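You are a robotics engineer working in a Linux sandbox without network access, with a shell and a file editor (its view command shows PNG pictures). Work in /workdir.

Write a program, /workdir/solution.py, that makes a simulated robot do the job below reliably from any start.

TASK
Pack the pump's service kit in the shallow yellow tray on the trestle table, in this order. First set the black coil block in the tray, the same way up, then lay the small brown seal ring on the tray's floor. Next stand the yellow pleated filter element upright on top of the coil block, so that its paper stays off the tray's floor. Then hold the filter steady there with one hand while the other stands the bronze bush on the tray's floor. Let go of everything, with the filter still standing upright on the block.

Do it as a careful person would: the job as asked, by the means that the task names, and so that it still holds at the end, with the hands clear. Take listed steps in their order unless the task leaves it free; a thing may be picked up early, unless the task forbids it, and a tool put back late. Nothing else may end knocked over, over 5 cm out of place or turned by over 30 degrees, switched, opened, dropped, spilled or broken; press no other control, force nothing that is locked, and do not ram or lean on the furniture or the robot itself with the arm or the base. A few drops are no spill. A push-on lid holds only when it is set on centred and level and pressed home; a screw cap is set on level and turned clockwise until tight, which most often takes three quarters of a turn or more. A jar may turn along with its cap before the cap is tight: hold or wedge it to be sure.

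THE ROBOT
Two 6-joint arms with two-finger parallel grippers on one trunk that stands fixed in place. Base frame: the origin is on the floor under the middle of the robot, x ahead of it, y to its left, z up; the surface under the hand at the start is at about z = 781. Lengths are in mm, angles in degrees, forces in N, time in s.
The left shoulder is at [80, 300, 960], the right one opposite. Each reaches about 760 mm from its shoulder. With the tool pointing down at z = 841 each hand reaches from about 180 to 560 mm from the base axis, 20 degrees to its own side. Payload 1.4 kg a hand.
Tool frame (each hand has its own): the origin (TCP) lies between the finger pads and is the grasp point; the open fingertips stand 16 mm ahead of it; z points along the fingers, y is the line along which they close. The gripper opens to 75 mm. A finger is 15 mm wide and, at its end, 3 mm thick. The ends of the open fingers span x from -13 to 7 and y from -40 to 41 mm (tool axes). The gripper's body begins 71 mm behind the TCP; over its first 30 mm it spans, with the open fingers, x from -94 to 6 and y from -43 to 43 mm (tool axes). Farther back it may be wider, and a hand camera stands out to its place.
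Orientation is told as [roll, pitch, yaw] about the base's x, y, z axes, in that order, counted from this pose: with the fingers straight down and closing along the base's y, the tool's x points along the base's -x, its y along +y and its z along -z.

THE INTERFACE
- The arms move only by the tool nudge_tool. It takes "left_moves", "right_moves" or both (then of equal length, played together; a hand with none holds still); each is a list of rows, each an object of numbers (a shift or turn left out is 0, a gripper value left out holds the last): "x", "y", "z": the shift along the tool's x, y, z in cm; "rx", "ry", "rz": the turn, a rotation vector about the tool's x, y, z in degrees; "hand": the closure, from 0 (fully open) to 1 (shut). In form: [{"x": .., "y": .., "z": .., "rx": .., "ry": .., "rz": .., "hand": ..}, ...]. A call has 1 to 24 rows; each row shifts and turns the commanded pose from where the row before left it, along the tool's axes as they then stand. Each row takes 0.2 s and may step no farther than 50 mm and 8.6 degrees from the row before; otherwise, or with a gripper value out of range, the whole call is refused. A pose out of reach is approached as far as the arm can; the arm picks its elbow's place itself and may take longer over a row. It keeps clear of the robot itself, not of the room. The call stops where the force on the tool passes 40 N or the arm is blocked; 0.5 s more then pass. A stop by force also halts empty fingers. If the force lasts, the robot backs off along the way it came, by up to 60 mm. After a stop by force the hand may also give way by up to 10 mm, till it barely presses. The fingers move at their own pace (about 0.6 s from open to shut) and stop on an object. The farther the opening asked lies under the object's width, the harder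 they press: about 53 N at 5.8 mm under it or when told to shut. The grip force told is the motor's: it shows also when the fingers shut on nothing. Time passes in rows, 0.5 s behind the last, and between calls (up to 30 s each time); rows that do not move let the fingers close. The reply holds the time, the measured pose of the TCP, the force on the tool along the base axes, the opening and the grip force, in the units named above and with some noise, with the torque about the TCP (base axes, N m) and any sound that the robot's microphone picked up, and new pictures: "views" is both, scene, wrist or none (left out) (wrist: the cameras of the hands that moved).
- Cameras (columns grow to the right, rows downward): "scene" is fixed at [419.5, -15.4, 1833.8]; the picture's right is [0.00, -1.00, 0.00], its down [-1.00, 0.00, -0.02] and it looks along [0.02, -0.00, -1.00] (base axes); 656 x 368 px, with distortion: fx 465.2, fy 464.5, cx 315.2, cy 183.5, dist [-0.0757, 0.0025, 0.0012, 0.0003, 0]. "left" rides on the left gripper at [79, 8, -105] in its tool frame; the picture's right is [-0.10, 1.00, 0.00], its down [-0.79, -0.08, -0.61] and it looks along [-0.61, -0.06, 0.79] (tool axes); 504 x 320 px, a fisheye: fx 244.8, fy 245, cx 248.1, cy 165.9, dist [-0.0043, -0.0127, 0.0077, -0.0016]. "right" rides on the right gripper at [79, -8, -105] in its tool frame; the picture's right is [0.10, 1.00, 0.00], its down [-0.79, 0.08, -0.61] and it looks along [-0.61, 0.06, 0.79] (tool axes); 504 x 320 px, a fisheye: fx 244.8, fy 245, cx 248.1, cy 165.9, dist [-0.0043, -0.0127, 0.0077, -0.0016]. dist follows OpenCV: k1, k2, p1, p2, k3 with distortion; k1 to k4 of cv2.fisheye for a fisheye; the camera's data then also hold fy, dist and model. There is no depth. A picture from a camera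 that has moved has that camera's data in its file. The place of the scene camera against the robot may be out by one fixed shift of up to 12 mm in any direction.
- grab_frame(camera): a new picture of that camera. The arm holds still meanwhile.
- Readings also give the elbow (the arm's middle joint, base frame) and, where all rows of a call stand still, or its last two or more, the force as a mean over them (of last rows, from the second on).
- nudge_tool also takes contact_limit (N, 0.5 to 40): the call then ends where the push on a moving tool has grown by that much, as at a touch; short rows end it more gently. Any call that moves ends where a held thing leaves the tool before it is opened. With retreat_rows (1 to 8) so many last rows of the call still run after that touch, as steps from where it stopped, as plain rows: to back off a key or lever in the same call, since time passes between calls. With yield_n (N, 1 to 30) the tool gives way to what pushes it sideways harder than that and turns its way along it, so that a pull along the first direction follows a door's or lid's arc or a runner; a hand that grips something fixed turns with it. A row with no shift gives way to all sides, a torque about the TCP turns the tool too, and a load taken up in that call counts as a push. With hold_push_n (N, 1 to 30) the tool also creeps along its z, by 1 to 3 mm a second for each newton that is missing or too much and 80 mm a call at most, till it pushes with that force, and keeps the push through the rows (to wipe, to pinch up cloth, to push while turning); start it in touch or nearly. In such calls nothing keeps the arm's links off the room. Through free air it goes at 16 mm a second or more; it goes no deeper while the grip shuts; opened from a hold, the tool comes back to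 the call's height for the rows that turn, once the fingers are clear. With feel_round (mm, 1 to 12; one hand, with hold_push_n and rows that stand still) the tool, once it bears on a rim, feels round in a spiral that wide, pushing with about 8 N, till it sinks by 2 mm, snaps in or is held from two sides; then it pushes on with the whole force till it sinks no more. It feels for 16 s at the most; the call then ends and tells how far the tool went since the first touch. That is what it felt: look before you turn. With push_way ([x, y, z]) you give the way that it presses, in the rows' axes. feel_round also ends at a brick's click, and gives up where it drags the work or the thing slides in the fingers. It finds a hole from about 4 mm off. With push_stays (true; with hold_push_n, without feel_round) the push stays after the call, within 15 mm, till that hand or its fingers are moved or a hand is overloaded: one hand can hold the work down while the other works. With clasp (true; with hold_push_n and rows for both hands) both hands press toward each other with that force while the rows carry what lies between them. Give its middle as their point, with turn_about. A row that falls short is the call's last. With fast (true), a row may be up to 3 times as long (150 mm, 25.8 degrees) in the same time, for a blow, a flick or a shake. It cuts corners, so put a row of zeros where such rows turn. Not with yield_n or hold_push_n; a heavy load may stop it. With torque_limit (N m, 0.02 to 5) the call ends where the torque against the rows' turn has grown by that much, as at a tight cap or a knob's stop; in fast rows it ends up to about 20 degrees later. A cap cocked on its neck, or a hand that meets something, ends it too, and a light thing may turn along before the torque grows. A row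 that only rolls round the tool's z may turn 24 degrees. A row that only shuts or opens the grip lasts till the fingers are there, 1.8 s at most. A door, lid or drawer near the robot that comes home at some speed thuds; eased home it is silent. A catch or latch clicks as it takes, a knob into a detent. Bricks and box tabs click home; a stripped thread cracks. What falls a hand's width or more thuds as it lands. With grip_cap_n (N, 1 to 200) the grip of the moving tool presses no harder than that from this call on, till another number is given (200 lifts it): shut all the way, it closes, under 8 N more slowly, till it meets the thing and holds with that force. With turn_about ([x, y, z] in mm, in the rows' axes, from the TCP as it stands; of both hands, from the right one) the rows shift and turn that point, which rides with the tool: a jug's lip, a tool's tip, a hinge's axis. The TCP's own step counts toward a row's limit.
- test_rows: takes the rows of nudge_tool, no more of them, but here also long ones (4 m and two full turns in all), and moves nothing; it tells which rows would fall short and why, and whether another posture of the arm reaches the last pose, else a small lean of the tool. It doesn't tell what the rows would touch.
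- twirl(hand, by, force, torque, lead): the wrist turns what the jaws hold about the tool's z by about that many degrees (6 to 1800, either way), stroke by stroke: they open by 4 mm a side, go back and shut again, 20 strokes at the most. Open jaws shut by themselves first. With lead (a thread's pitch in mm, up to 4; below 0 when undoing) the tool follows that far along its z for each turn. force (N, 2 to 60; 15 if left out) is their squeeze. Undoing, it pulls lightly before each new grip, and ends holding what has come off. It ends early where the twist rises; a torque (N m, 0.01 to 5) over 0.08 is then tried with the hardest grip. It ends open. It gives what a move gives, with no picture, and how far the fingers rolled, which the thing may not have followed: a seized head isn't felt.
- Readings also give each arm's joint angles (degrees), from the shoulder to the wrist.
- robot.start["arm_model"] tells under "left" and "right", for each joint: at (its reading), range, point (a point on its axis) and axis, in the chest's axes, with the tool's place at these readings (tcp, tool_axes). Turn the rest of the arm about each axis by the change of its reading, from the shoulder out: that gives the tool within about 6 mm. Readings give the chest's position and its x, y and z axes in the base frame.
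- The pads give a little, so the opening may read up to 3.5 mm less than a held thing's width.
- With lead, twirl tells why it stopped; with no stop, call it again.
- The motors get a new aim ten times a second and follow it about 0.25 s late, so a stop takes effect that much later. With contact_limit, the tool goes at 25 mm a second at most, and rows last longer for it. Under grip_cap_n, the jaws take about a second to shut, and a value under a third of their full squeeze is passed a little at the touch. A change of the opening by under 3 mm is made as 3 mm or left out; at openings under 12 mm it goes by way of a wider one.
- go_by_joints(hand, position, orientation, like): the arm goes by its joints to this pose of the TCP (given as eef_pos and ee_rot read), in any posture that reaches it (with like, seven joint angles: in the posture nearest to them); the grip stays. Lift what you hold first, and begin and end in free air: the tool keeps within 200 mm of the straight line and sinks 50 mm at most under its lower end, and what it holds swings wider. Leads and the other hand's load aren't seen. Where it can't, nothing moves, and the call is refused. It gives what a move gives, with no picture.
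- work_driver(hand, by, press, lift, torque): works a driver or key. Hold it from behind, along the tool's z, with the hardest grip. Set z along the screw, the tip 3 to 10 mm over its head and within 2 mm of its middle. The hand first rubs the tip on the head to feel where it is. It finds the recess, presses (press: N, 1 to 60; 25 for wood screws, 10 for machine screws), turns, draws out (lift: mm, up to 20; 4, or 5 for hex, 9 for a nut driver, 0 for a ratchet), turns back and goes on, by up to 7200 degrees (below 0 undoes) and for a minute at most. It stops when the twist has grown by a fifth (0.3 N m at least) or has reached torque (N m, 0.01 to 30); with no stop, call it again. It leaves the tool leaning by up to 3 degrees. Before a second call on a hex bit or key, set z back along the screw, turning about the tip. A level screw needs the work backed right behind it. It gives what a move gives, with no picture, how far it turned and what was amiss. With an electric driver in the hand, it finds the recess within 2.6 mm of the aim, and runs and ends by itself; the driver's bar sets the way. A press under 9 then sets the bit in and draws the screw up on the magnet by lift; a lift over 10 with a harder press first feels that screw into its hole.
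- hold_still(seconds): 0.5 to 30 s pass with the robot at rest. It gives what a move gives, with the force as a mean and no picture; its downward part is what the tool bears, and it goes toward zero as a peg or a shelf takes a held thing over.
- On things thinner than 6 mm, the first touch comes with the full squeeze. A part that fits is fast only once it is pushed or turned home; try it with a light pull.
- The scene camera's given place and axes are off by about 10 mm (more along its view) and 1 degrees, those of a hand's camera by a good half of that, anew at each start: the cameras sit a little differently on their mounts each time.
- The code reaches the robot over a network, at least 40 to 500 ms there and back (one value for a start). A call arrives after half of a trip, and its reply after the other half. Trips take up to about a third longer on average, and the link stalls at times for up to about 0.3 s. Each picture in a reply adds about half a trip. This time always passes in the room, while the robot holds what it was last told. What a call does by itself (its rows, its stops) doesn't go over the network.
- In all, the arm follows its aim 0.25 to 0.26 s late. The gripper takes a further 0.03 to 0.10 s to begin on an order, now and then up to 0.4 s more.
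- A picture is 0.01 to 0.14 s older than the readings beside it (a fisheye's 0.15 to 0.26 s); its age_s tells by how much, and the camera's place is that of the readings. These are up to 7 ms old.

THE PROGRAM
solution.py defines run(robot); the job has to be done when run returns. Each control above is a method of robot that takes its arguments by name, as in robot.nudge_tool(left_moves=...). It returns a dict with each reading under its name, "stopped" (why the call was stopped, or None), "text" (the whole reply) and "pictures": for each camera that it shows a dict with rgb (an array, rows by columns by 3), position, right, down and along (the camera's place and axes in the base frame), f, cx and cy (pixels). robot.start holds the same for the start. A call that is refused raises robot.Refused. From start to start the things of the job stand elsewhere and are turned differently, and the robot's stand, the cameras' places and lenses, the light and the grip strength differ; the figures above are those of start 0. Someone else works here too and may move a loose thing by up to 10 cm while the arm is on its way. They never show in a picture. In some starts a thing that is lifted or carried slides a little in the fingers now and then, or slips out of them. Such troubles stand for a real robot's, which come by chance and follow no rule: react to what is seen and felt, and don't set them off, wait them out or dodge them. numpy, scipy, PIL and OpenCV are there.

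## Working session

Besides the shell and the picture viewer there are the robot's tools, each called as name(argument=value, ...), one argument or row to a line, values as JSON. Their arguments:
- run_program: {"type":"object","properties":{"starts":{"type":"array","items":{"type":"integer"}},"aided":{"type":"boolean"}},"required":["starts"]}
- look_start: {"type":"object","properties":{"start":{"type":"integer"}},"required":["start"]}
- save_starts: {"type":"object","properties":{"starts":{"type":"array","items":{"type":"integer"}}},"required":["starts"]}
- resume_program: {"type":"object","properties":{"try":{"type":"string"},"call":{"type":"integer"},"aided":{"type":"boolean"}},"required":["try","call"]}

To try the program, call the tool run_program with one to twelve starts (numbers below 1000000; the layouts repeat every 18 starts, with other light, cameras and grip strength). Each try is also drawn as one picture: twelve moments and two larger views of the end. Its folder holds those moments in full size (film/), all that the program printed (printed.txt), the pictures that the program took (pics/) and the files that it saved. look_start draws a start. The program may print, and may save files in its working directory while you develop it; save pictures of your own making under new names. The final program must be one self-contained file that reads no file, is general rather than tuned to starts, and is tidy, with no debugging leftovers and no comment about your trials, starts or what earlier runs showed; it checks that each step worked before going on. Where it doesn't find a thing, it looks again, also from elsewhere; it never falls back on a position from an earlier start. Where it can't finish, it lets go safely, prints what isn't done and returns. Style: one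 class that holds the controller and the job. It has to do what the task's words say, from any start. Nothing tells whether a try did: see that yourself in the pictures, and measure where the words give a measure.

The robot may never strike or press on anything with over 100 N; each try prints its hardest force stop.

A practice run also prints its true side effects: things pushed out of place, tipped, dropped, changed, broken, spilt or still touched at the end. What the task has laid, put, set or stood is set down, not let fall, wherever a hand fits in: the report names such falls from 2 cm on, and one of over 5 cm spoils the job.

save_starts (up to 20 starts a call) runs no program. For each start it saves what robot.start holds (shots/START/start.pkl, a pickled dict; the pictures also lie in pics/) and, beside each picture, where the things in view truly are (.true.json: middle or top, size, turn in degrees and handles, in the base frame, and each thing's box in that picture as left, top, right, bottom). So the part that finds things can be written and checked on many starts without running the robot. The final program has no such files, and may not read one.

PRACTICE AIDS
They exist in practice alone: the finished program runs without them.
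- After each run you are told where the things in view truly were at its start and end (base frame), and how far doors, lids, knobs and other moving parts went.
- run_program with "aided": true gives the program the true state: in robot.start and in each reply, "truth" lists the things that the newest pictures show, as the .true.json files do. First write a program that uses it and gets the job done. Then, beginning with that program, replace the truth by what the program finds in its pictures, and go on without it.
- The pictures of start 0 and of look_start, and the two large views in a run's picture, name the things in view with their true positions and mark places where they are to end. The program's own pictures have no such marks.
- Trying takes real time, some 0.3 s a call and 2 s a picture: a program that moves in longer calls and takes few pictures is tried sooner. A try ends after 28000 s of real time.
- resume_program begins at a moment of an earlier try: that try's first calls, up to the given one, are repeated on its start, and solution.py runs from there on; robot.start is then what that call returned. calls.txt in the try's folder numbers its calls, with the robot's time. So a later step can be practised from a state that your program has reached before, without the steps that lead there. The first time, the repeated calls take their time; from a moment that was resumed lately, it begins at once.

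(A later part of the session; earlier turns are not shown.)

```bash
cd /workdir/src; wc -l *.py; cat a_geometry.py
```

```text
  328 a_geometry.py
  198 b_vision.py
  671 c_job.py
   10 dev_draw.py
   16 ed.py
   17 t_det.py
   46 t_dims.py
   50 t_plan.py
   22 t_rep2.py
   32 t_replay.py
   21 t_x.py
 1411 total
"""Packs the pump's service kit into the yellow tray.

The parts are found by fitting their outlines to the pictures. Every fit also
refines a model of where the cameras and hands truly are, so the arms are
steered by what is seen rather than by their motor readings alone.
Lengths are in mm, poses are 4x4 matrices, twists are [shift, rotation vector].
"""
from functools import lru_cache
from itertools import product
from types import SimpleNamespace as Record

import cv2
import numpy as np
from numpy.linalg import inv, norm
from scipy.spatial import ConvexHull
from scipy.spatial.transform import Rotation

TRAY, BLOCK, RING, FILTER, BUSH = 'tray', 'coil block', 'seal ring', 'filter element', 'bush'
TABLE = 781.0                      # height of the table top
TRAY_FLOOR = 4.0                   # height of the tray's floor over the table
TRAY_INSIDE = np.array([146.0, 96.0])
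WORK_AREA = (200, 860), (-380, 440)

SIDE = {'left': 1, 'right': -1}
OTHER = {'left': 'right', 'right': 'left'}
JOINT_RANGE = np.array([[-130, -75, 30, -80, -80, -112], [130, 110, 162, 80, 80, 112]])
SAG = np.array([0.07, 0.1, 0.35])  # usual give of shoulder, elbow and wrist, degrees per N m

# Where each camera's errors lie in the state vector, and how large they may be.
# An arm has joint offsets, give, a twist of its base and a twist of its camera's mount.
SLOTS = {'scene': np.arange(6), 'left': np.arange(6, 27), 'right': np.arange(27, 48)}
SCENE_DOUBT = [10, 10, 15, 0.018, 0.018, 0.018]
ARM_DOUBT = [0.6, 0.8, 0.8, 3, 2, 2.5, 0.06, 0.1, 0.2, 10, 4, 6, 0.012, 0.015, 0.006,
             3.5, 3.5, 6, 0.006, 0.006, 0.006]


# ---------------------------------------------------------------- geometry

def shift(x=0.0, y=0.0, z=0.0):
    pose = np.eye(4)
    pose[:3, 3] = x, y, z
    return pose


def turn(axis, degrees):
    """A turn about the x, y or z axis."""
    i, j = {'x': (1, 2), 'y': (2, 0), 'z': (0, 1)}[axis]
    c, s = np.cos(np.radians(degrees)), np.sin(np.radians(degrees))
    pose = np.eye(4)
    pose[i, i], pose[i, j], pose[j, i], pose[j, j] = c, -s, s, c
    return pose


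def frame(rotation, place):
    pose = shift(*place)
    pose[:3, :3] = Rotation.from_matrix(rotation).as_matrix()
    return pose


def twist(vector):
    pose = shift(*vector[:3])
    pose[:3, :3] = cv2.Rodrigues(np.array(vector[3:], float))[0]
    return pose


def between(start, end):
    """The twist that leads from one pose to another, in the axes of the first."""
    step = inv(start) @ end
    return np.r_[step[:3, 3], Rotation.from_matrix(step[:3, :3]).as_rotvec()]


def distance(start, end):
    """How far apart two poses are, a degree counting as 1.5 mm."""
    return norm(between(start, end) * [1, 1, 1, 86, 86, 86])


def apply(pose, points):
    return points @ np.swapaxes(pose[..., :3, :3], -1, -2) + pose[..., None, :3, 3]


def yaw_of(pose):
    """The heading of a pose whose y axis is about level."""
    return np.degrees(np.arctan2(-pose[0, 1], pose[1, 1]))


def apart(first, second):
    """The level distance between two poses."""
    return norm(first[:2, 3] - second[:2, 3])


def circle(radius, z, count=40, x=0.0):
    angle = np.arange(count) * 2 * np.pi / count
    return np.stack([x + radius * np.cos(angle), radius * np.sin(angle), np.full(count, z)], 1)


def drum(radius, bottom, top, count=40, x=0.0):
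    return np.vstack([circle(radius, bottom, count, x), circle(radius, top, count, x)])


def box(xs, ys, zs):
    return np.array(list(product(xs, ys, zs)), float)


def slab(half_x, half_y, bottom, top):
    return box((-half_x, half_x), (-half_y, half_y), (bottom, top))


def pieces(start, end, step):
    """Cuts a line into pieces: rows of middle and direction."""
    count = max(1, round(norm(end - start) / step))
    return [np.r_[start + (end - start) * (i + 0.5) / count, (end - start) / count] for i in range(count)]


def solid(parts, step, marks=(), sharp=True, berth=0, **extra):
    """A body of convex parts, with points along its edges and along marks on its top."""
    hulls, edges = [], []
    for corners in parts:
        hull = ConvexHull(corners)
        hulls.append(np.unique(hull.equations.round(5), axis=0))
        for face, j in product(range(len(hull.simplices)), range(3)):
            other = hull.neighbors[face, j]
            first, second = hull.equations[[face, other], :3]
            if other > face and first @ second < 0.9999:
                ends = corners[np.delete(hull.simplices[face], j)]
                crease = sharp and first @ second < 0.9
                edges += [np.r_[piece, first, second, crease] for piece in pieces(*ends, step)]
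    for mark in marks:
        for ends in zip(mark, np.roll(mark, 1, 0)):
            edges += [np.r_[piece, 0, 0, 1, 0, 0, 1, True] for piece in pieces(*ends, step)]
    edges, corners = np.array(edges), np.vstack(parts)
    middle = (corners.min(0) + corners.max(0)) / 2
    return Record(hulls=hulls, points=edges[:, :3], tangents=edges[:, 3:6], faces=(edges[:, 6:9], edges[:, 9:12]),
                  crease=edges[:, 12] > 0, corners=corners, middle=middle, berth=berth,
                  radius=norm(corners - middle, axis=1).max(), **extra)


def hidden(body, points, eye, margin):
    """Which points the body, grown by the margin, hides from the eye (all in the body's axes)."""
    covered = np.zeros(len(points), bool)
    for planes in body.hulls:
        near = points @ planes[:, :3].T + planes[:, 3] - margin
        far = planes[:, :3] @ eye + planes[:, 3] - margin
        crossing = near / np.where(np.abs(near - far) < 1e-9, 1e-9, near - far)
        enter = np.where(near > 0, np.where(far > 0, 2, crossing), 0).max(1)
        leave = np.where(far > 0, np.where(near > 0, -1, crossing), 1).min(1)
        covered |= enter < leave
    return covered


def clearance(points, obstacles, enough=40.0):
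    """For each set of points, its least distance from the obstacles (pairs of body and pose)."""
    room = np.full(points.shape[:-1], enough)
    for body, pose in obstacles:
        local = apply(inv(pose), points)
        near = (np.abs(local - body.middle) < np.ptp(body.corners, axis=0) / 2 + enough + body.berth).all(-1)
        local = local[near]
        gaps = [(local @ planes[:, :3].T + planes[:, 3]).max(1) for planes in body.hulls]
        room[near] = np.minimum(room[near], np.min(gaps, 0) - body.berth)
    return room.min(-1)


# ---------------------------------------------------------------- the parts

# pinches: how high over its foot a part is gripped and how far ahead of the TCP, the usual way and
# for the longest reach; squeeze: with what force; skin: points that show its colour; hue: its range
# from red (0) to yellow (1), or None for black.
SHAPES = {
    TRAY: solid([slab(149.8, 99.8, 0, 44), np.vstack([slab(153, 103, 41.5, 45.8), slab(154.6, 104.6, 42.7, 44.6)])],
                8, sharp=False, skin=slab(150, 100, 45.9, 46), hue=(0.45, 2), round=False),
    BLOCK: solid([np.vstack([slab(57, 22, 0, 65), slab(65, 22, 8, 57), slab(57, 30, 8, 57)])], 4,
                 [circle(4, 66.5, 10, x) for x in (-40, 40)],
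                 skin=box((-52, -22, 0, 22, 52), (-14, 14), (65.2,)), hue=None, round=False,
                 width=60, pinches=[(43, 0)], squeeze=200, mass=0.6),
    RING: solid([drum(25.7, 0.3, 9.7)], 4, [circle(18, 9.7, 30)],
                skin=circle(22, 10, 16), hue=(-1, 0.42), round=True,
                width=51, pinches=[(8, 11)], squeeze=10, mass=0.02),
    FILTER: solid([drum(31, 0.5, 2.5), drum(30, 1, 119), drum(31, 118, 120)], 5, [circle(11.8, 120, 20)],
                  skin=np.vstack([drum(30.3, 40, 85, 12), circle(5, 120.2, 4)]), hue=(0.48, 2), round=True,
                  width=60, pinches=[(85, 0), (102, 5)], squeeze=25, mass=0.1),
    BUSH: solid([drum(22, 0.5, 3.5), drum(17.9, 1, 34)], 3, [circle(11.6, 34, 30)],
                skin=np.vstack([circle(18.3, 20, 12), circle(15, 34.2, 12)]), hue=(0.48, 2), round=True,
                width=36, pinches=[(21, 6), (27, 10)], squeeze=35, mass=0.15),
}
BODIES = {**SHAPES, TRAY: solid([box((146 * s, 154 * s), (-104, 104), (0, 45.3)) for s in (-1, 1)]
                                + [box((-154, 154), (96 * s, 104 * s), (0, 45.3)) for s in (-1, 1)], 50)}
TABLE_TOP = solid([slab(1500, 1500, -200, 0)], 5000)


def aligned(name, pose, like):
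    """The same placing of a symmetric part, spun about its axis to be most like another pose."""
    r = pose[:3, :3].T @ like[:3, :3]
    spin = np.degrees(np.arctan2(r[1, 0] - r[0, 1], r[0, 0] + r[1, 1]))
    return pose @ turn('z', spin if SHAPES[name].round else 180 * round(spin / 180))


# ---------------------------------------------------------------- the robot

UPPER_ARM = solid([slab(45, 50, -40, 300)], 50, berth=12)
FOREARM = solid([box((-95, 30), (-50, 50), (-40, 70)), box((-95, -25), (-36, 36), (70, 280))], 50, berth=12)
WRIST = solid([box((-98, 32), (-32, 32), (-34, 34)), box((-62, 35), (-36, 36), (-110, -20))], 30, berth=12)


def shoulder(hand):
    return shift(60, 300 * SIDE[hand], 960)


def mount(hand):
    """The nominal pose of a hand's camera in its tool frame."""
    s = SIDE[hand]
    axes = [[-0.098 * s, 0.995, 0], [-0.787, -0.078 * s, -0.612], [-0.609, -0.0595 * s, 0.791]]
    return frame(np.transpose(axes), (79.2, 7.9 * s, -104.9))


@lru_cache(maxsize=None)
def gripper(hand, opening, whole=True):
    """A hand in its tool frame: whole, or only what its own camera sees."""
    parts = []
    for s in (-1, 1):
        tip, knee, root, heel = (box((far, near), (s * opening / 2, s * (opening / 2 + thick)), (z,))
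                                 for z, far, near, thick in
                                 ((16, -6, 6.5, 2.6), (-14, -26, 8, 6.3), (-52, -62, 8, 22), (-72, -72, 8, 22)))
        parts += [np.vstack([tip, knee]), np.vstack([knee, root, heel])]
    rack = SIDE[hand] * (opening / 2 + np.array([-35, 22]))
    parts += [box((-5, 9), rack, (-74, -66)), box((-94, 7), (-50, 50), (-101, -68))]
    if whole:
        camera = np.array([83, 8 * SIDE[hand], -110])
        parts += [drum(42, -170, -101, 8, -44), box((-100, -80), -rack, (-78, -62)),
                  box((0, 80), camera[1] + np.array([-8, 8]), (-125, -105)), slab(14, 16, -14, 14) + camera]
    return solid(parts, 16, berth=12)


def finger_edges(opening):
    """The finger edges that stand out in a hand's own picture."""
    lines = [[(6.25, 2.6, 14.4), (8.1, 6.3, -14.6), (8.1, 21.9, -52)],
             [(6.25, 2.6, 14.4), (6.25, 0, 14.4), (-5.8, 0, 14.4), (-25.7, 0, -13), (-40.8, 1.1, -29)]]
    edges = []
    for s, line in product((-1, 1), lines):
        corners = (np.array(line) + (0, opening / 2, 0)) * (1, s, 1)
        for ends in zip(corners, corners[1:]):
            edges += pieces(*ends, 3)
    edges = np.array(edges)
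    faces = np.tile([1.0, 0, -1], (len(edges), 1))
    return Record(hulls=[], points=edges[:, :3], tangents=edges[:, 3:], faces=(faces, faces),
                  crease=np.ones(len(edges), bool), middle=np.zeros(3), radius=50, skin=np.zeros((0, 3)))


def links(hand, joints):
    """The poses of upper arm, forearm, wrist and tool at these joint angles."""
    upper = shoulder(hand) @ turn('z', joints[0]) @ shift(20) @ turn('y', joints[1])
    fore = upper @ shift(z=264) @ turn('y', joints[2])
    wrist = fore @ shift(-60, 0, 245) @ turn('y', joints[3])
    return upper, fore, wrist, wrist @ shift(z=74) @ turn('x', joints[4]) @ turn('z', joints[5]) @ shift(44, 0, 166.2)


def joints_for(hand, tools):
    """The joint angles for one tool pose or many; out of reach the elbow is stretched past its range."""
    x, y, z = np.moveaxis((inv(shoulder(hand)) @ tools @ shift(-44, 0, -166.2))[..., :3, 3], -1, 0)
    swing = np.arctan2(y, x)
    c, s = np.cos(swing)[..., None], np.sin(swing)[..., None]
    ahead, aside = c * tools[..., 0, :] + s * tools[..., 1, :], c * tools[..., 1, :] - s * tools[..., 0, :]
    pitch = np.arctan2(ahead[..., 2], tools[..., 2, 2]) % (2 * np.pi)
    out, up = np.hypot(x, y) - 20 - 74 * np.sin(pitch), z - 74 * np.cos(pitch)
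    fore = np.hypot(245, 60)
    bend = np.arccos(np.clip((out ** 2 + up ** 2 - 264 ** 2 - fore ** 2) / (2 * 264 * fore), -1, 1))
    lean = np.arctan2(out, up) - np.arctan2(fore * np.sin(bend), 264 + fore * np.cos(bend))
    elbow = bend + np.arctan2(60, 245)
    return np.degrees(np.stack([swing, lean, elbow, pitch - lean - elbow, np.arcsin(np.clip(-aside[..., 2], -1, 1)),
                                np.arctan2(aside[..., 0], aside[..., 1])], -1))


def wrist_poses(hand, tools):
    """Where the wrist's housing is at these tool poses."""
    joints = joints_for(hand, tools).reshape(-1, 6)
    poses = (tools @ shift(-44, 0, -166.2)).reshape(-1, 4, 4)
    poses[:, :3, :3] = Rotation.from_euler('ZY', np.c_[joints[:, 0], joints[:, 1:4].sum(1)], degrees=True).as_matrix()
    return poses.reshape(tools.shape)


def hand_points(hand, opening, tools):
    """Points along the edges of hand and wrist at these tool poses."""
    return np.concatenate([apply(tools, gripper(hand, opening).points), apply(wrist_poses(hand, tools), WRIST.points)], -2)


def hand_bodies(hand, opening, tool):
    return [(gripper(hand, opening), tool), (WRIST, wrist_poses(hand, tool))]


def beside_arm(hand, working, pose):
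    """The level distance of a pose from the line between a shoulder and the place where that arm works."""
    along, to_pose = ((p - shoulder(hand))[:2, 3] for p in (working, pose))
    return norm(to_pose - along * np.clip(to_pose @ along / (along @ along), 0, 1))


def weight_torques(hand, joints, load):
    """What the weight of the arm and of a load (kg) asks of shoulder, elbow and wrist, in N m."""
    upper, fore, wrist, tool = links(hand, joints)
    points = np.array([upper[:3, 3], fore[:3, 3], wrist[:3, 3], (tool @ shift(-44, 0, -130))[:3, 3], tool[:3, 3]])
    out = points @ turn('z', joints[0])[:3, 0]
    centres, masses = np.array([out[:2].mean(), out[1:3].mean(), out[3], out[4]]), np.array([1, 1, 1.2, load])
    return np.array([masses[i:] @ (centres[i:] - out[i]) for i in range(3)]) * 9.81e-3


def tool_pose(place, heading, tilt):
    """Fingers down, then tilted forward along the heading, closing along a level line."""
    return shift(*place) @ turn('z', heading) @ turn('y', 180 - tilt)


def to_polar(hand, tool):
    """A tool pose as reach, bearing, height, heading off the bearing and tilt, seen from the shoulder."""
    x, y = tool[:2, 3] - shoulder(hand)[:2, 3]
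    bearing, heading = np.degrees(np.arctan2(y, x)), yaw_of(tool)
    tilt = np.degrees(np.arctan2(tool[:3, 2] @ turn('z', heading)[:3, 0], -tool[2, 2]))
    return np.array([np.hypot(x, y), bearing, tool[2, 3], (heading - bearing + 180) % 360 - 180, tilt])


def from_polar(hand, polar):
    reach, bearing, height, heading, tilt = polar
    x, y = (shoulder(hand) @ turn('z', bearing) @ shift(reach))[:2, 3]
    return tool_pose((x, y, height), bearing + heading, tilt)


def polar_line(hand, start, end):
    """Tool poses in small steps between two polar ones."""
    whole = between(from_polar(hand, start), from_polar(hand, end))
    count = int(max(norm(whole[:3]) / 22, np.degrees(norm(whole[3:])) / 5, abs(end[3] - start[3]) / 5)) + 2
    return np.array([from_polar(hand, polar) for polar in np.linspace(start, end, count)])
```

```bash
cd /workdir/src; cat b_vision.py
```

```text
# ---------------------------------------------------------------- pictures

def project(view, points):
    """Camera coordinates to pixels."""
    x, y, z = np.moveaxis(points, -1, 0)
    k = view.dist
    if view.model == 'fisheye':
        off_axis = np.hypot(x, y) + 1e-6
        angle = np.arctan2(off_axis, z)
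        square = angle * angle
        scale = angle * (1 + square * (k[0] + square * (k[1] + square * (k[2] + square * k[3])))) / off_axis
        u, v = x * scale, y * scale
    else:
        x, y = x / z, y / z
        square = x * x + y * y
        scale = 1 + square * (k[0] + square * (k[1] + square * k[4]))
        u = x * scale + 2 * k[2] * x * y + k[3] * (square + 2 * x * x)
        v = y * scale + 2 * k[3] * x * y + k[2] * (square + 2 * y * y)
    return np.stack([view.f * u + view.cx, view.fy * v + view.cy], -1)


def sample(image, pixels):
    """The image's channels at a table of pixels."""
    table = np.ascontiguousarray(pixels, np.float32).reshape(-1, pixels.shape[-2], 2)
    values = [cv2.remap(image, table[i:i + 30000], None, cv2.INTER_LINEAR) for i in range(0, len(table), 30000)]
    return np.concatenate(values).reshape(pixels.shape[:-1] + (-1,))


def warmth(colours):
    return (colours[..., 0] - colours[..., 2]) / (colours[..., 0] + colours[..., 2] + 20)


def colour_match(shape, colours):
    """A factor for a fit's score: 1 if these are the shape's colours, less if not."""
    warm = np.clip((warmth(colours) - 0.03) / 0.1, 0, 1).mean()
    if shape.hue is None:
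        return min(1, 1.4 - warm)
    red, green, blue = colours.mean(0)
    hue = (green - blue) / max(red - blue, 1)
    return min(1, 0.4 + warm) * max(0.55, 1 - 3 * abs(hue - np.clip(hue, *shape.hue)))


def read_picture(camera, picture):
    """A picture with its colour cast removed, its gradients and its edge directions (as doubled angles)."""
    view = Record(camera=camera, **picture)
    view.dist = [float(k) for k in view.dist]
    colours = cv2.GaussianBlur(view.rgb.astype(np.float32), (0, 0), 0.6)
    greys = colours[(np.abs(warmth(colours)) < 0.2) & (colours[..., 1] > 25)]
    view.colours = colours / np.median(greys / greys.mean(1, keepdims=True), 0) if len(greys) else colours
    view.light = cv2.GaussianBlur(np.sqrt(view.rgb.astype(np.float32) * 128 + 200), (0, 0), 0.8)
    view.gx, view.gy = (cv2.Sobel(view.light, cv2.CV_32F, i, 1 - i) / 8 for i in (1, 0))
    xx, yy, xy = (view.gx ** 2).sum(2), (view.gy ** 2).sum(2), (view.gx * view.gy).sum(2)
    grain = max(4.0, 2 * float(np.median(xx + yy)))
    view.field = cv2.GaussianBlur(np.dstack([xx - yy, 2 * xy]) / (xx + yy + grain)[..., None], (0, 0), 0.6)
    return view


def in_sight(view, pose, points, screens):
    """Which points of a body at this pose in the camera lie in the picture and behind no screen."""
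    points = apply(pose, points)
    pixels = project(view, points)
    seen = (points[:, 2] > 10) & (pixels > 3).all(1) & (pixels < np.array(view.rgb.shape[1::-1]) - 4).all(1)
    if view.model == 'fisheye':
        seen &= norm(pixels - (view.cx, view.cy), axis=1) < 245
    for body, place in screens:
        back = inv(place)
        seen[seen] = ~hidden(body, apply(back, points[seen]), back[:3, 3], 1.5)
    return seen


def outline(view, shape, pose, screens):
    """The edge points of a shape that should show in the picture, or None if they are too few."""
    eye = inv(pose)[:3, 3]
    first, second = (((eye - shape.points) * face).sum(1) > 0 for face in shape.faces)
    chosen = np.flatnonzero((first != second) | (first & second & shape.crease))
    chosen = chosen[~hidden(shape, shape.points[chosen], eye, -0.15)]
    seen = in_sight(view, pose, shape.points[chosen], screens)
    if seen.sum() < 12:
        return None
    points = shape.points[chosen[seen]]
    pixels = project(view, apply(pose, points))
    along = project(view, apply(pose, points + shape.tangents[chosen[seen]])) - pixels
    length = norm(along, axis=1) + 1e-9
    normals = along[:, ::-1] * (-1, 1) / length[:, None]
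    slope = np.stack([((project(view, apply(pose, points + 0.01 * axis)) - pixels) * normals).sum(1) / 0.01
                      for axis in np.eye(3)], 1)
    return Record(points=points, pixels=pixels, normals=normals, weights=np.minimum(length / 3, 1),
                  share=seen.mean(), slope=np.hstack([slope, np.cross(points, slope)]))


def agreement(view, edge, pixels):
    """How well the picture's edges run along an outline drawn at these pixels: 0 by chance, 1 at best."""
    x, y = edge.normals.T
    doubled = np.stack([x * x - y * y, 2 * x * y], 1) * edge.weights[:, None]
    return np.tensordot(sample(view.field, pixels), doubled.astype(np.float32), 2) / (edge.weights.sum() + 5)


def scan(view, shape, pose, spread, screens):
    """Tries a grid of poses within the spread (a root of a twist's covariance): best score and pose."""
    edge = outline(view, shape, pose, screens)
    if edge is None:
        return 0, pose
    weights = np.sqrt(edge.weights / edge.weights.sum())[:, None]
    _, sizes, axes = np.linalg.svd(edge.slope @ spread * weights, full_matrices=False)
    counts = (2.4 * sizes[:3]).astype(int)
    if np.prod(2 * counts + 1) > 80000:
        return 0, pose
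    grid = np.stack(np.meshgrid(*(np.arange(-n, n + 1) * 1.3 / (size + 1e-9) for n, size in zip(counts, sizes))), -1)
    grid = grid[norm(grid, axis=-1) < 3.3]
    twists = axes[:3] @ spread.T
    motions = np.stack([(t[:3] + np.cross(t[3:], edge.points)) @ pose[:3, :3].T for t in twists])
    points = np.tensordot(grid.astype(np.float32), motions.astype(np.float32), 1)
    points += apply(pose, edge.points)
    scores = agreement(view, edge, project(view, points)) - 0.004 * (grid ** 2).sum(1)
    return scores.max(), pose @ twist(grid[scores.argmax()] @ twists)


def nearest_edges(view, edge, reach):
    """For each outline point: how far off, across the outline, the picture's edge lies, and how sure that is."""
    offsets = np.arange(-reach - 1, reach + 1.01, 0.5)
    normals = edge.normals[:, None]
    pixels = edge.pixels[:, None] + offsets[:, None] * normals
    strength = norm(sample(view.gx, pixels) * normals[..., :1] + sample(view.gy, pixels) * normals[..., 1:], axis=-1)
    before, peak, after = strength[:, :-2], strength[:, 1:-1], strength[:, 2:]
    merit = np.where((peak >= before) & (peak > after), np.sqrt(peak) * np.exp(-0.85 * (offsets[1:-1] / reach) ** 2), 0)
    best = np.arange(len(merit)), merit.argmax(1)
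    before, peak, after = before[best], peak[best], after[best]
    fraction = np.clip(0.25 * (before - after) / np.minimum(before - 2 * peak + after, -1e-6), -0.5, 0.5)
    return offsets[1:-1][best[1]] + fraction, (merit[best] > 0) * np.clip((peak - 1.5) / 4, 0, 1)


def match(view, shape, guess, spread, screens):
    """Fits a shape to the picture near a guessed pose. Returns None where it is out of sight."""
    score, pose = scan(view, shape, guess, spread, screens)
    if score <= 0:
        return None
    prior = inv(spread @ spread.T)
    for reach in (4, 3, 2, 2):
        edge = outline(view, shape, pose, screens)
        if edge is None:
            return None
        gaps, trust = nearest_edges(view, edge, reach)
        step, back = np.zeros(6), -between(guess, pose)
        for _ in range(4):
            weights = trust * edge.weights / (1 + ((gaps - edge.slope @ step) * 4 / reach) ** 2) ** 2
            information = edge.slope.T @ (edge.slope * weights[:, None])
            pull = edge.slope.T @ (weights * gaps)
            step = np.linalg.solve(information + prior, pull + prior @ back)
        pose = pose @ twist(step)
    score = float(agreement(view, edge, project(view, apply(pose, edge.points))))
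    skin = shape.skin[~hidden(shape, shape.skin, inv(pose)[:3, 3], 0)]
    skin = skin[in_sight(view, pose, skin, screens)]
    if len(skin):
        score *= colour_match(shape, sample(view.colours, project(view, apply(pose, skin))))
    # A blurred or slightly wrong outline errs as a whole, most of all in its distance.
    eye = inv(pose)[:3, 3]
    blur = 0.3 * norm(eye) / view.f + 0.003 * shape.radius
    doubt = np.diag([0.4 ** 2 + blur ** 2] * 3 + [0.003 ** 2 + (blur / shape.radius) ** 2] * 3)
    doubt[:3, :3] += np.outer(eye, eye) * (blur / shape.radius) ** 2
    covariance = inv(information + np.diag([1e-4] * 3 + [0.1] * 3))
    return Record(pose=pose, score=score, share=edge.share, offset=covariance @ (pull - information @ step),
                  covariance=2 * covariance + doubt)


def plan_view(view, eye, image, height):
    """An image seen from above on a level plane, over the work area, 2 mm to the pixel."""
    xs, ys = (np.arange(low - 150, high + 150, 2.0) for low, high in WORK_AREA)
    grid = np.stack(np.meshgrid(xs, ys, [height]), -1)[:, :, 0]
    points = apply(inv(eye), grid)
    return sample(image, project(view, points))[..., 0] * (points[..., 2] > 20), grid


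def tray_guesses(view, eye):
    """Poses for the tray, from large yellow patches."""
    warm, grid = plan_view(view, eye, warmth(view.colours), TABLE + 40)
    patches = cv2.morphologyEx((warm > 0.25).astype(np.uint8), cv2.MORPH_OPEN, np.ones((3, 3), np.uint8))
    guesses = []
    for contour in cv2.findContours(patches, cv2.RETR_EXTERNAL, cv2.CHAIN_APPROX_SIMPLE)[0]:
        (column, row), (long, short), angle = cv2.minAreaRect(contour)
        if long < short:
            long, short, angle = short, long, angle + 90
        if 110 < long < 230 and 70 < short < 170:
            x, y = grid[0, 0, :2] + (2 * column, 2 * row)
            guesses.append(shift(x, y, TABLE) @ turn('z', angle))
    return guesses


def block_guesses(view, eye):
    """Poses for the coil block, from pairs of bright spots as far apart as its studs."""
    light, grid = plan_view(view, eye, view.light.min(2), TABLE + 68)
    spots = cv2.GaussianBlur(light - cv2.morphologyEx(light, cv2.MORPH_OPEN, np.ones((9, 9), np.uint8)), (0, 0), 1.2)
    around = cv2.dilate(spots, 1 - cv2.circle(np.zeros((15, 15), np.uint8), (7, 7), 5, 1, -1))
    peaks = (spots == cv2.dilate(spots, np.ones((7, 7), np.uint8))) & (spots > 1.5 * around + 4)
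    studs = grid[peaks][np.argsort((around - spots)[peaks])[:60], :2]
    return [shift(*(a + b) / 2, TABLE) @ turn('z', np.degrees(np.arctan2(*(a - b)[::-1])))
            for i, a in enumerate(studs) for b in studs[:i] if abs(norm(a - b) - 80) < 7]
```

```bash
cd /workdir/src; sed -n 1,420p c_job.py
```

```text
# ---------------------------------------------------------------- the job

STEPS = [(BLOCK, 'the coil block is not set in the tray'),
         (RING, 'the seal ring is not laid in the tray'),
         (FILTER, 'the filter is not stood on the coil block'),
         (BUSH, 'the bush is not stood in the tray with the filter held')]
TILTS = 0, 10, 20, 30, 38, 44, 50, 55, 60, 67, 74, 82
SPOTS = list(product(range(-90, 91, 30), range(-40, 41, 20)))    # on the tray's floor
YAWS = 0, 20, 45, 70, 90, 110, 135, 160
STANDOFF, HOVER = 70, 25
RELAY_COST = 2.0
SEEN, FOUND = 0.3, 0.38            # scores that confirm a part where it is expected, and elsewhere


class KitPacker:
    """The controller and the job. A step that goes wrong raises RuntimeError and is planned anew."""

    def __init__(self, robot):
        self.robot = robot
        self.reading = dict(robot.start)
        self.doubt = np.r_[SCENE_DOUBT, ARM_DOUBT, ARM_DOUBT]
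        self.prior = np.zeros(len(self.doubt))
        self.state = self.prior.copy()
        self.covariance = np.diag(self.doubt ** 2)
        self.sightings = []
        self.things = {}                         # name -> where in the state its place lies
        self.held = dict.fromkeys(SIDE)          # hand -> the part it grips
        self.keep_out = [(solid([box((-150, 170), (-400, 400), (600, 965))], 500), np.eye(4))]
        self.free_table = None
        self.efforts = {}
        self.finished = 0

    # ------------------------------------------------------------ where things truly are

    def motor_pose(self, hand):
        rotation = Rotation.from_euler('xyz', self.reading[hand + '_ee_rot'], degrees=True).as_matrix()
        return frame(rotation @ np.diag([-1, 1, -1]), self.reading[hand + '_eef_pos'])

    def load(self, hand):
        held = self.held[hand]
        return SHAPES[held.name].mass if held and held.lifted else 0

    def posture(self, hand):
        joints = joints_for(hand, self.motor_pose(hand))
        return joints, weight_torques(hand, joints, self.load(hand))

    @staticmethod
    def base(hand, state):
        return shoulder(hand) @ twist(state[SLOTS[hand][9:15]]) @ inv(shoulder(hand))

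    @staticmethod
    def lens(hand, state):
        return mount(hand) @ twist(state[SLOTS[hand][15:]])

    @staticmethod
    def joint_errors(hand, torques, state):
        errors = state[SLOTS[hand]]
        return errors[:6] + np.r_[0, (SAG + errors[6:9]) * torques, 0, 0]

    def arm(self, hand, posture, state):
        joints, torques = posture
        return self.base(hand, state) @ links(hand, joints + self.joint_errors(hand, torques, state))

    def tool(self, hand):
        return self.arm(hand, self.posture(hand), self.state)[-1]

    def eye(self, shot, state):
        if shot.camera == 'scene':
            return shot.nominal @ twist(state[SLOTS['scene']])
        return self.arm(shot.camera, shot.posture, state)[-1] @ self.lens(shot.camera, state)

    @staticmethod
    def place_of(thing, state):
        x, y, z, yaw = state[thing.slots]
        return shift(x, y, z) @ turn('z', yaw) @ thing.attitude

    def pose(self, name):
        if name not in self.things:
            raise RuntimeError(f'the {name} is not found')
        return self.place_of(self.things[name], self.state)

    def in_camera(self, shot, thing, state):
        """The pose in the camera of a part or, without one, of the camera's own fingers."""
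        if thing is None:
            return inv(self.lens(shot.camera, state))
        return inv(self.eye(shot, state)) @ self.place_of(thing, state)

    def sensitivity(self, shot, thing):
        """That pose, the slots of the state it depends on, and how it twists with them."""
        slots = np.r_[SLOTS[shot.camera], thing.slots] if thing else SLOTS[shot.camera][15:]
        pose, columns = self.in_camera(shot, thing, self.state), []
        for slot in slots:
            state = self.state.copy()
            state[slot] += 1e-4
            columns.append(between(pose, self.in_camera(shot, thing, state)) / 1e-4)
        return pose, slots, np.transpose(columns)

    def locate(self, name, pose, doubt, attitude=np.eye(4)):
        """Starts a new estimate for a part that has come to rest near this pose."""
        pose = pose @ inv(attitude)
        values, doubts = [*pose[:2, 3], self.support(name, pose), yaw_of(pose)], [doubt, doubt, 0.5, doubt]
        count = len(self.state)
        self.things[name] = Record(slots=np.arange(count, count + 4), attitude=attitude)
        self.state, self.prior, self.doubt = np.r_[self.state, values], np.r_[self.prior, values], np.r_[self.doubt, doubts]
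        self.covariance = np.pad(self.covariance, (0, 4)) + np.diag(np.r_[np.zeros(count), doubts] ** 2)

    def lies_over(self, name, pose, half_size):
        return name in self.things and (np.abs((inv(self.pose(name)) @ pose)[:2, 3]) < half_size).all()

    def support(self, name, pose):
        """The height of the surface that bears a part at about this pose."""
        height = TABLE + TRAY_FLOOR * (name != TRAY and self.lies_over(TRAY, pose, TRAY_INSIDE))
        if name not in (TRAY, BLOCK) and self.lies_over(BLOCK, pose, (65, 30)) and pose[2, 3] > height + 30:
            height += 65
        return height

    def record(self, shot, thing, fit):
        """Adds a sighting and solves again for the whole state; outliers lose their weight."""
        root = np.linalg.cholesky(inv(fit.covariance)).T
        newest = Record(shot=shot, thing=thing, pose=fit.pose, offset=fit.offset, root=root)
        self.sightings.append(newest)
        for sweep in range(3):
            _, newest.slots, newest.slope = self.sensitivity(shot, thing)
            information = np.diag(self.doubt ** -2.0)
            pull = information @ (self.prior - self.state)
            for seen in self.sightings:
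                misfit = seen.root @ (seen.offset - between(seen.pose, self.in_camera(seen.shot, seen.thing, self.state)))
                weight = 1 if seen is newest and sweep == 0 else 1 / (1 + misfit @ misfit / 12)
                slope = seen.root @ seen.slope
                information[np.ix_(seen.slots, seen.slots)] += weight * slope.T @ slope
                pull[seen.slots] += weight * slope.T @ misfit
            self.covariance = inv(information)
            self.state = self.state + self.covariance @ pull

    def gap(self, hand):
        return max(1, round(self.reading[hand + '_opening']))

    def carried(self):
        return [held.name for held in self.held.values() if held and held.lifted]

    def standing(self, but=None):
        """The bodies and poses of the parts at rest."""
        return [(BODIES[name], self.pose(name)) for name in self.things if name != but and name not in self.carried()]

    def arm_bodies(self, hand):
        upper, fore, _, tool = self.arm(hand, self.posture(hand), self.state)
        return [(UPPER_ARM, upper), (FOREARM, fore)] + hand_bodies(hand, self.gap(hand), tool)

    # ------------------------------------------------------------ looking

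    def screens(self, shot, name):
        """All that may hide a part from a camera, in the camera's axes."""
        bodies = self.standing(but=name)
        for hand, held in self.held.items():
            tool = self.tool(hand)
            bodies += [(gripper(hand, self.gap(hand), False), tool)] if hand == shot.camera else self.arm_bodies(hand)
            if held and held.lifted and held.name != name:
                bodies.append((BODIES[held.name], tool @ held.grip))
        back = inv(self.eye(shot, self.state))
        return [(body, back @ pose) for body, pose in bodies]

    def look(self, camera, *wanted):
        """Takes a picture, learns from it, follows parts that have moved, and tells which it shows."""
        reply = self.robot.grab_frame(camera=camera)
        self.reading.update(reply)
        view = read_picture(camera, reply['pictures'][camera])
        shot = Record(camera=camera, nominal=frame(np.transpose([view.right, view.down, view.along]), view.position),
                      posture=camera in SIDE and self.posture(camera))
        if camera in SIDE:
            self.look_at_hand(view, shot)
        seen, pending = set(), [name for name in self.things if name not in self.carried()]
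        while pending:
            fits = {name: self.expect(view, shot, name) for name in pending}
            pending = [name for name in pending if fits[name] and fits[name].score > SEEN and fits[name].in_place]
            if pending:
                name = max(pending, key=lambda name: fits[name].score)
                if name in wanted and self.follow(view, shot, name, fits[name].score + 0.08):
                    pass
                else:
                    self.record(shot, self.things[name], fits[name])
                seen.add(name)
                pending = [other for other in fits if other != name]
        for name in (TRAY, FILTER, BLOCK, RING, BUSH):
            if name not in seen and name not in self.carried() and (name in wanted or self.in_plain_view(view, shot, name)):
                if self.follow(view, shot, name, FOUND):
                    seen.add(name)
        return seen

    def look_at_hand(self, view, shot):
        """Finds how a carried part sits in the fingers or, from open fingers, how the camera sits on the hand."""
        hand, held = shot.camera, self.held[shot.camera]
        if held and held.lifted:
            shape, lens = SHAPES[held.name], self.lens(hand, self.state)
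            spread = np.diag([4, 0.7, 5, 0.01, 0.08, 0.01])
            spread[0, 4] = -inv(held.grip)[2, 3] * spread[4, 4]
            fit = match(view, shape, inv(lens) @ held.grip, spread, self.screens(shot, held.name))
            if fit and fit.score > SEEN:
                held.grip = lens @ fit.pose
        elif not held and self.gap(hand) > 50 and sum(s.thing is None and s.shot.camera == hand for s in self.sightings) < 4:
            pose, slots, slope = self.sensitivity(shot, None)
            fit = match(view, finger_edges(self.reading[hand + '_opening']), pose, slope * self.doubt[slots], [])
            if fit and fit.score > FOUND:
                self.record(shot, None, fit)

    def expect(self, view, shot, name):
        """Fits a part where it is expected, and tells whether the fit agrees with that place."""
        pose, slots, slope = self.sensitivity(shot, self.things[name])
        covariance = slope @ self.covariance[np.ix_(slots, slots)] @ slope.T
        spread = np.linalg.cholesky(covariance + np.diag([2.5, 2.5, 1, 0.005, 0.005, 0.015]) ** 2)
        fit = match(view, SHAPES[name], pose, spread, self.screens(shot, name))
        if fit:
            surprise = between(pose, fit.pose) + fit.offset
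            fit.in_place = surprise @ inv(covariance + fit.covariance) @ surprise < 25
        return fit

    def in_plain_view(self, view, shot, name):
        """Whether a known part could not have been overlooked."""
        if name not in self.things:
            return False
        pose, slots, slope = self.sensitivity(shot, self.things[name])
        sure = np.trace(slope[:3] @ self.covariance[np.ix_(slots, slots)] @ slope[:3].T) < 6 ** 2
        edge = outline(view, SHAPES[name], pose, self.screens(shot, name))
        return sure and edge and edge.share > 0.7 and (shot.camera == 'scene' or norm(pose[:3, 3]) < 400)

    def guesses(self, view, shot, name):
        """Poses from which to search for a part, and how far to search round each."""
        eye = self.eye(shot, self.state)
        if name == TRAY:
            poses, spread = tray_guesses(view, eye), [8, 8, 4, 0.01, 0.01, 0.04]
        elif name == BLOCK:
            poses, spread = block_guesses(view, eye), [3, 3, 4, 0.01, 0.01, 0.04]
        else:
            poses = [shift(x, y, TABLE) for x, y in product(*(np.arange(*ends, 50) for ends in WORK_AREA))]
            spread = [11, 11, 2, 0.01, 0.01, 0.01]
            if name == FILTER and BLOCK in self.things:
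                poses.append(self.pose(BLOCK) @ shift(z=65))
        if shot.camera != 'scene':
            poses = [pose for pose in poses if norm(pose[:3, 3] - eye[:3, 3]) < 520]
        if name in self.things:
            poses = [pose for pose in poses + [self.pose(name)] if apart(pose, self.pose(name)) < 150]
        return [shift(z=self.support(name, pose) - pose[2, 3]) @ pose for pose in poses], np.diag(spread)

    def follow(self, view, shot, name, least):
        """Searches a picture for a part and, if it scores at least this much, takes it to be there."""
        eye, screens, shape = self.eye(shot, self.state), self.screens(shot, name), SHAPES[name]
        poses, spread = self.guesses(view, shot, name)
        scans = sorted((scan(view, shape, inv(eye) @ pose, spread, screens) for pose in poses), key=lambda s: -s[0])
        fits = [match(view, shape, pose, np.diag([3, 3, 4, 0.015, 0.015, 0.03]), screens) for _, pose in scans[:6]]
        others = [] if name == TRAY else self.standing(but=name)
        fits = [fit for fit in fits if fit and fit.score > least and fit.share > 0.4
                and clearance(apply(eye @ fit.pose, np.vstack([shape.corners, shape.middle])), others) > -6]
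        if not fits:
            return False
        fit = max(fits, key=lambda fit: fit.score)
        self.locate(name, eye @ fit.pose, 40)
        self.record(shot, self.things[name], fit)
        return True

    def survey(self, hand, bearing, *wanted):
        """Looks over the table along a bearing from three sides, until the wanted parts are all seen."""
        missing = set(wanted)
        for reach, aside, heading, tilt in ((370, 0, 0, 8), (450, -12, 35, 24), (450, 12, -35, 24)):
            self.travel(hand, from_polar(hand, (reach, bearing + aside, 985, heading, tilt)))
            missing -= self.look(hand, *missing)
            if wanted and not missing:
                break
        self.park(hand)
        return missing

    def take_stock(self, *needed):
        """Looks over the whole table with the free arms out of the way, and seeks what is missing."""
        free = [hand for hand in SIDE if not self.held[hand]]
        for hand in free:
            self.park(hand)
        seen = self.look('scene', *(name for name in SHAPES if name in needed or name not in self.things))
        missing = {name for name in needed if name not in self.things}
        for inward, hand in product((25, 55, 0), free):
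            if missing:
                missing = self.survey(hand, -inward * SIDE[hand], *missing)
        if missing:
            raise RuntimeError('not found: ' + ', '.join(sorted(missing)))
        return seen

    # ------------------------------------------------------------ moving

    def nudge(self, hand, rows, **options):
        """Plays rows; tells why they were stopped, if they were."""
        for first in range(0, len(rows), 24):
            reply = self.robot.nudge_tool(**{hand + '_moves': rows[first:first + 24]}, **options)
            self.reading.update(reply)
            held = self.held[hand]
            if held and self.reading[hand + '_opening'] < SHAPES[held.name].width - 12:
                self.held[hand] = None
                del self.things[held.name]
                raise RuntimeError(f'the {held.name} has left the fingers')
            if reply['stopped']:
                return reply['stopped']
        return None

    def command(self, hand, tool):
        """What the motors must read for the tool to be truly at this pose."""
        joints = joints_for(hand, inv(self.base(hand, self.state)) @ tool)
        return links(hand, joints - self.joint_errors(hand, weight_torques(hand, joints, self.load(hand)), self.state))[-1]

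    def move(self, hand, path, pace=12, **options):
        """Moves through true tool poses, by at most so many mm a row."""
        rows, last = [], self.motor_pose(hand)
        for tool in path:
            origin, whole = last, between(last, self.command(hand, tool))
            count = int(max(norm(whole[:3]) / pace, np.degrees(norm(whole[3:])) / 7)) + 1
            for i in range(1, count + 1):
                aim = origin @ twist(whole * i / count)
                step, last = between(last, aim), aim
                rows.append(dict(zip(('x', 'y', 'z', 'rx', 'ry', 'rz'), np.r_[step[:3] / 10, np.degrees(step[3:])].tolist())))
        return self.nudge(hand, rows + [{}, {}], **options)

    def settle(self, hand, tool, within=1.0, **options):
        """Moves straight to a pose and corrects until the soft arm is truly there."""
        for _ in range(5):
            miss = between(self.tool(hand), tool)
            if norm(miss[:3]) < within and np.degrees(norm(miss[3:])) < 0.8 * within:
                return
            stopped = self.move(hand, [tool], **options)
            if stopped:
                raise RuntimeError(f'the {hand} arm was stopped: {stopped}')
        if norm(between(self.tool(hand), tool)[:3]) > within + 3:
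            raise RuntimeError(f'the {hand} arm does not get to its pose')

    def margins(self, hand, tools):
        """How many degrees each joint has to spare at these poses."""
        joints = joints_for(hand, inv(self.base(hand, self.state)) @ tools) - self.state[SLOTS[hand][:6]]
        return np.minimum(joints - JOINT_RANGE[0], JOINT_RANGE[1] - joints)

    def obstacles(self, hand, but=None):
        return self.standing(but) + self.keep_out + self.arm_bodies(OTHER[hand])

    def within_reach(self, hand, polar):
        """The pose nearest to a polar one that the arm can take, by drawing in and tilting."""
        changes = sorted(product(range(-160, 81, 20), range(-30, 41, 10)), key=lambda c: abs(c[0]) + 2.5 * abs(c[1]))
        for reach, tilt in changes:
            changed = polar + (reach, 0, 0, 0, tilt)
            if self.margins(hand, from_polar(hand, changed)).min() > -3:
                return changed
        return polar

    def room_along(self, hand, tools):
        """How clear the hand and what it carries are of everything else, at each of these poses."""
        points, held = hand_points(hand, self.gap(hand), tools), self.held[hand]
        if held:
            points = np.concatenate([points, apply(tools @ held.grip, BODIES[held.name].points)], 1)
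        return clearance(points, self.obstacles(hand) + [(TABLE_TOP, shift(z=TABLE))])

    def route(self, hand, goal):
        """Legs that lead up, across and down to a pose, no farther round than it takes to pass everything well."""
        start, end = to_polar(hand, self.tool(hand)), to_polar(hand, goal)
        best, route = 6, None
        detours = product(np.arange(max(start[2], end[2]), 1120, 20), (0, 70, 140))
        for top, inward in sorted(detours, key=sum):
            first, last = (self.within_reach(hand, np.r_[p[:2], top, p[3:]]) for p in (start, end))
            middle = self.within_reach(hand, (first + last) / 2 - (inward, 0, 0, 0, 0))
            legs = [polar_line(hand, *ends) for ends in ((start, first), (first, middle), (middle, last), (last, end))]
            legs[1:3] = [np.vstack([legs[1], legs[2][1:]])]
            if self.margins(hand, np.vstack(legs)[1:]).min() < -8:
                continue
            up, across, down = (self.room_along(hand, leg) for leg in legs)
            room = min(up.min() + max(0, 25 - up[0]), across.min(), down.min() + max(0, 25 - down[-1]))
            if room > best + 2:
                best, route = room, legs
            if best > 21:
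                break
        if route is None:
            raise RuntimeError(f'the {hand} arm finds no clear way')
        route[-1][-1] = goal
        return route

    def travel(self, hand, goal):
        for leg in self.route(hand, goal):
            if len(leg) > 3 or distance(self.tool(hand), leg[-1]) > 6:
                stopped = self.move(hand, leg[1:], pace=35)
                if stopped:
                    raise RuntimeError(f'the {hand} arm was stopped: {stopped}')

    def park(self, hand):
        goal = from_polar(hand, (290, 22 * SIDE[hand], 975, -50 * SIDE[hand], 5))
        if norm(between(self.tool(hand), goal)[:3]) > 30:
            self.travel(hand, goal)

    def open_to(self, hand, opening):
        if abs(self.reading[hand + '_opening'] - opening) > 3:
            self.nudge(hand, [{'hand': 1 - opening / 75}, {}, {}])

    # ------------------------------------------------------------ planning

    @staticmethod
    def grips(name):
        """A part's pose in the tool, for each pinch and each tilt of the hand."""
        return np.array([shift(z=ahead) @ inv(tool_pose((0, 0, height), 0, tilt))
                         for (height, ahead), tilt in product(SHAPES[name].pinches, TILTS)])

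    @staticmethod
    def clear_opening(name):
        return min(75, SHAPES[name].width + 16)

    def holds(self, hand, name, pose, grips, obstacles):
        """For each grip: the least cost of having the hand on a part at this pose, and the pose spun to suit."""
        spins = (0, 180)
        if SHAPES[name].round and pose[2, 2] > 0.9:
            spins = np.arange(-90, 91, 15) + to_polar(hand, pose)[1] - yaw_of(pose)
        spun = np.array([pose @ turn('z', spin) for spin in spins])
        tools = spun @ inv(grips)[:, None]
        ways = np.stack([tools, tools @ shift(z=-STANDOFF / 2), tools @ shift(z=-STANDOFF),
                         shift(z=HOVER) @ tools, shift(z=55) @ tools], 2)
        margins = self.margins(hand, ways)
        margins[:, :, -1] += 6
        margins = margins.min(2)
        opening = self.clear_opening(name)
        behind_fingers = gripper(hand, opening).corners[gripper(hand, opening).corners[:, 2] < -60]
        room = apply(tools, behind_fingers)[..., 2].min(-1) - TABLE - TRAY_FLOOR / 2
        possible = (margins.min(-1) > 0) & (room > 3)
        if possible.any():
```

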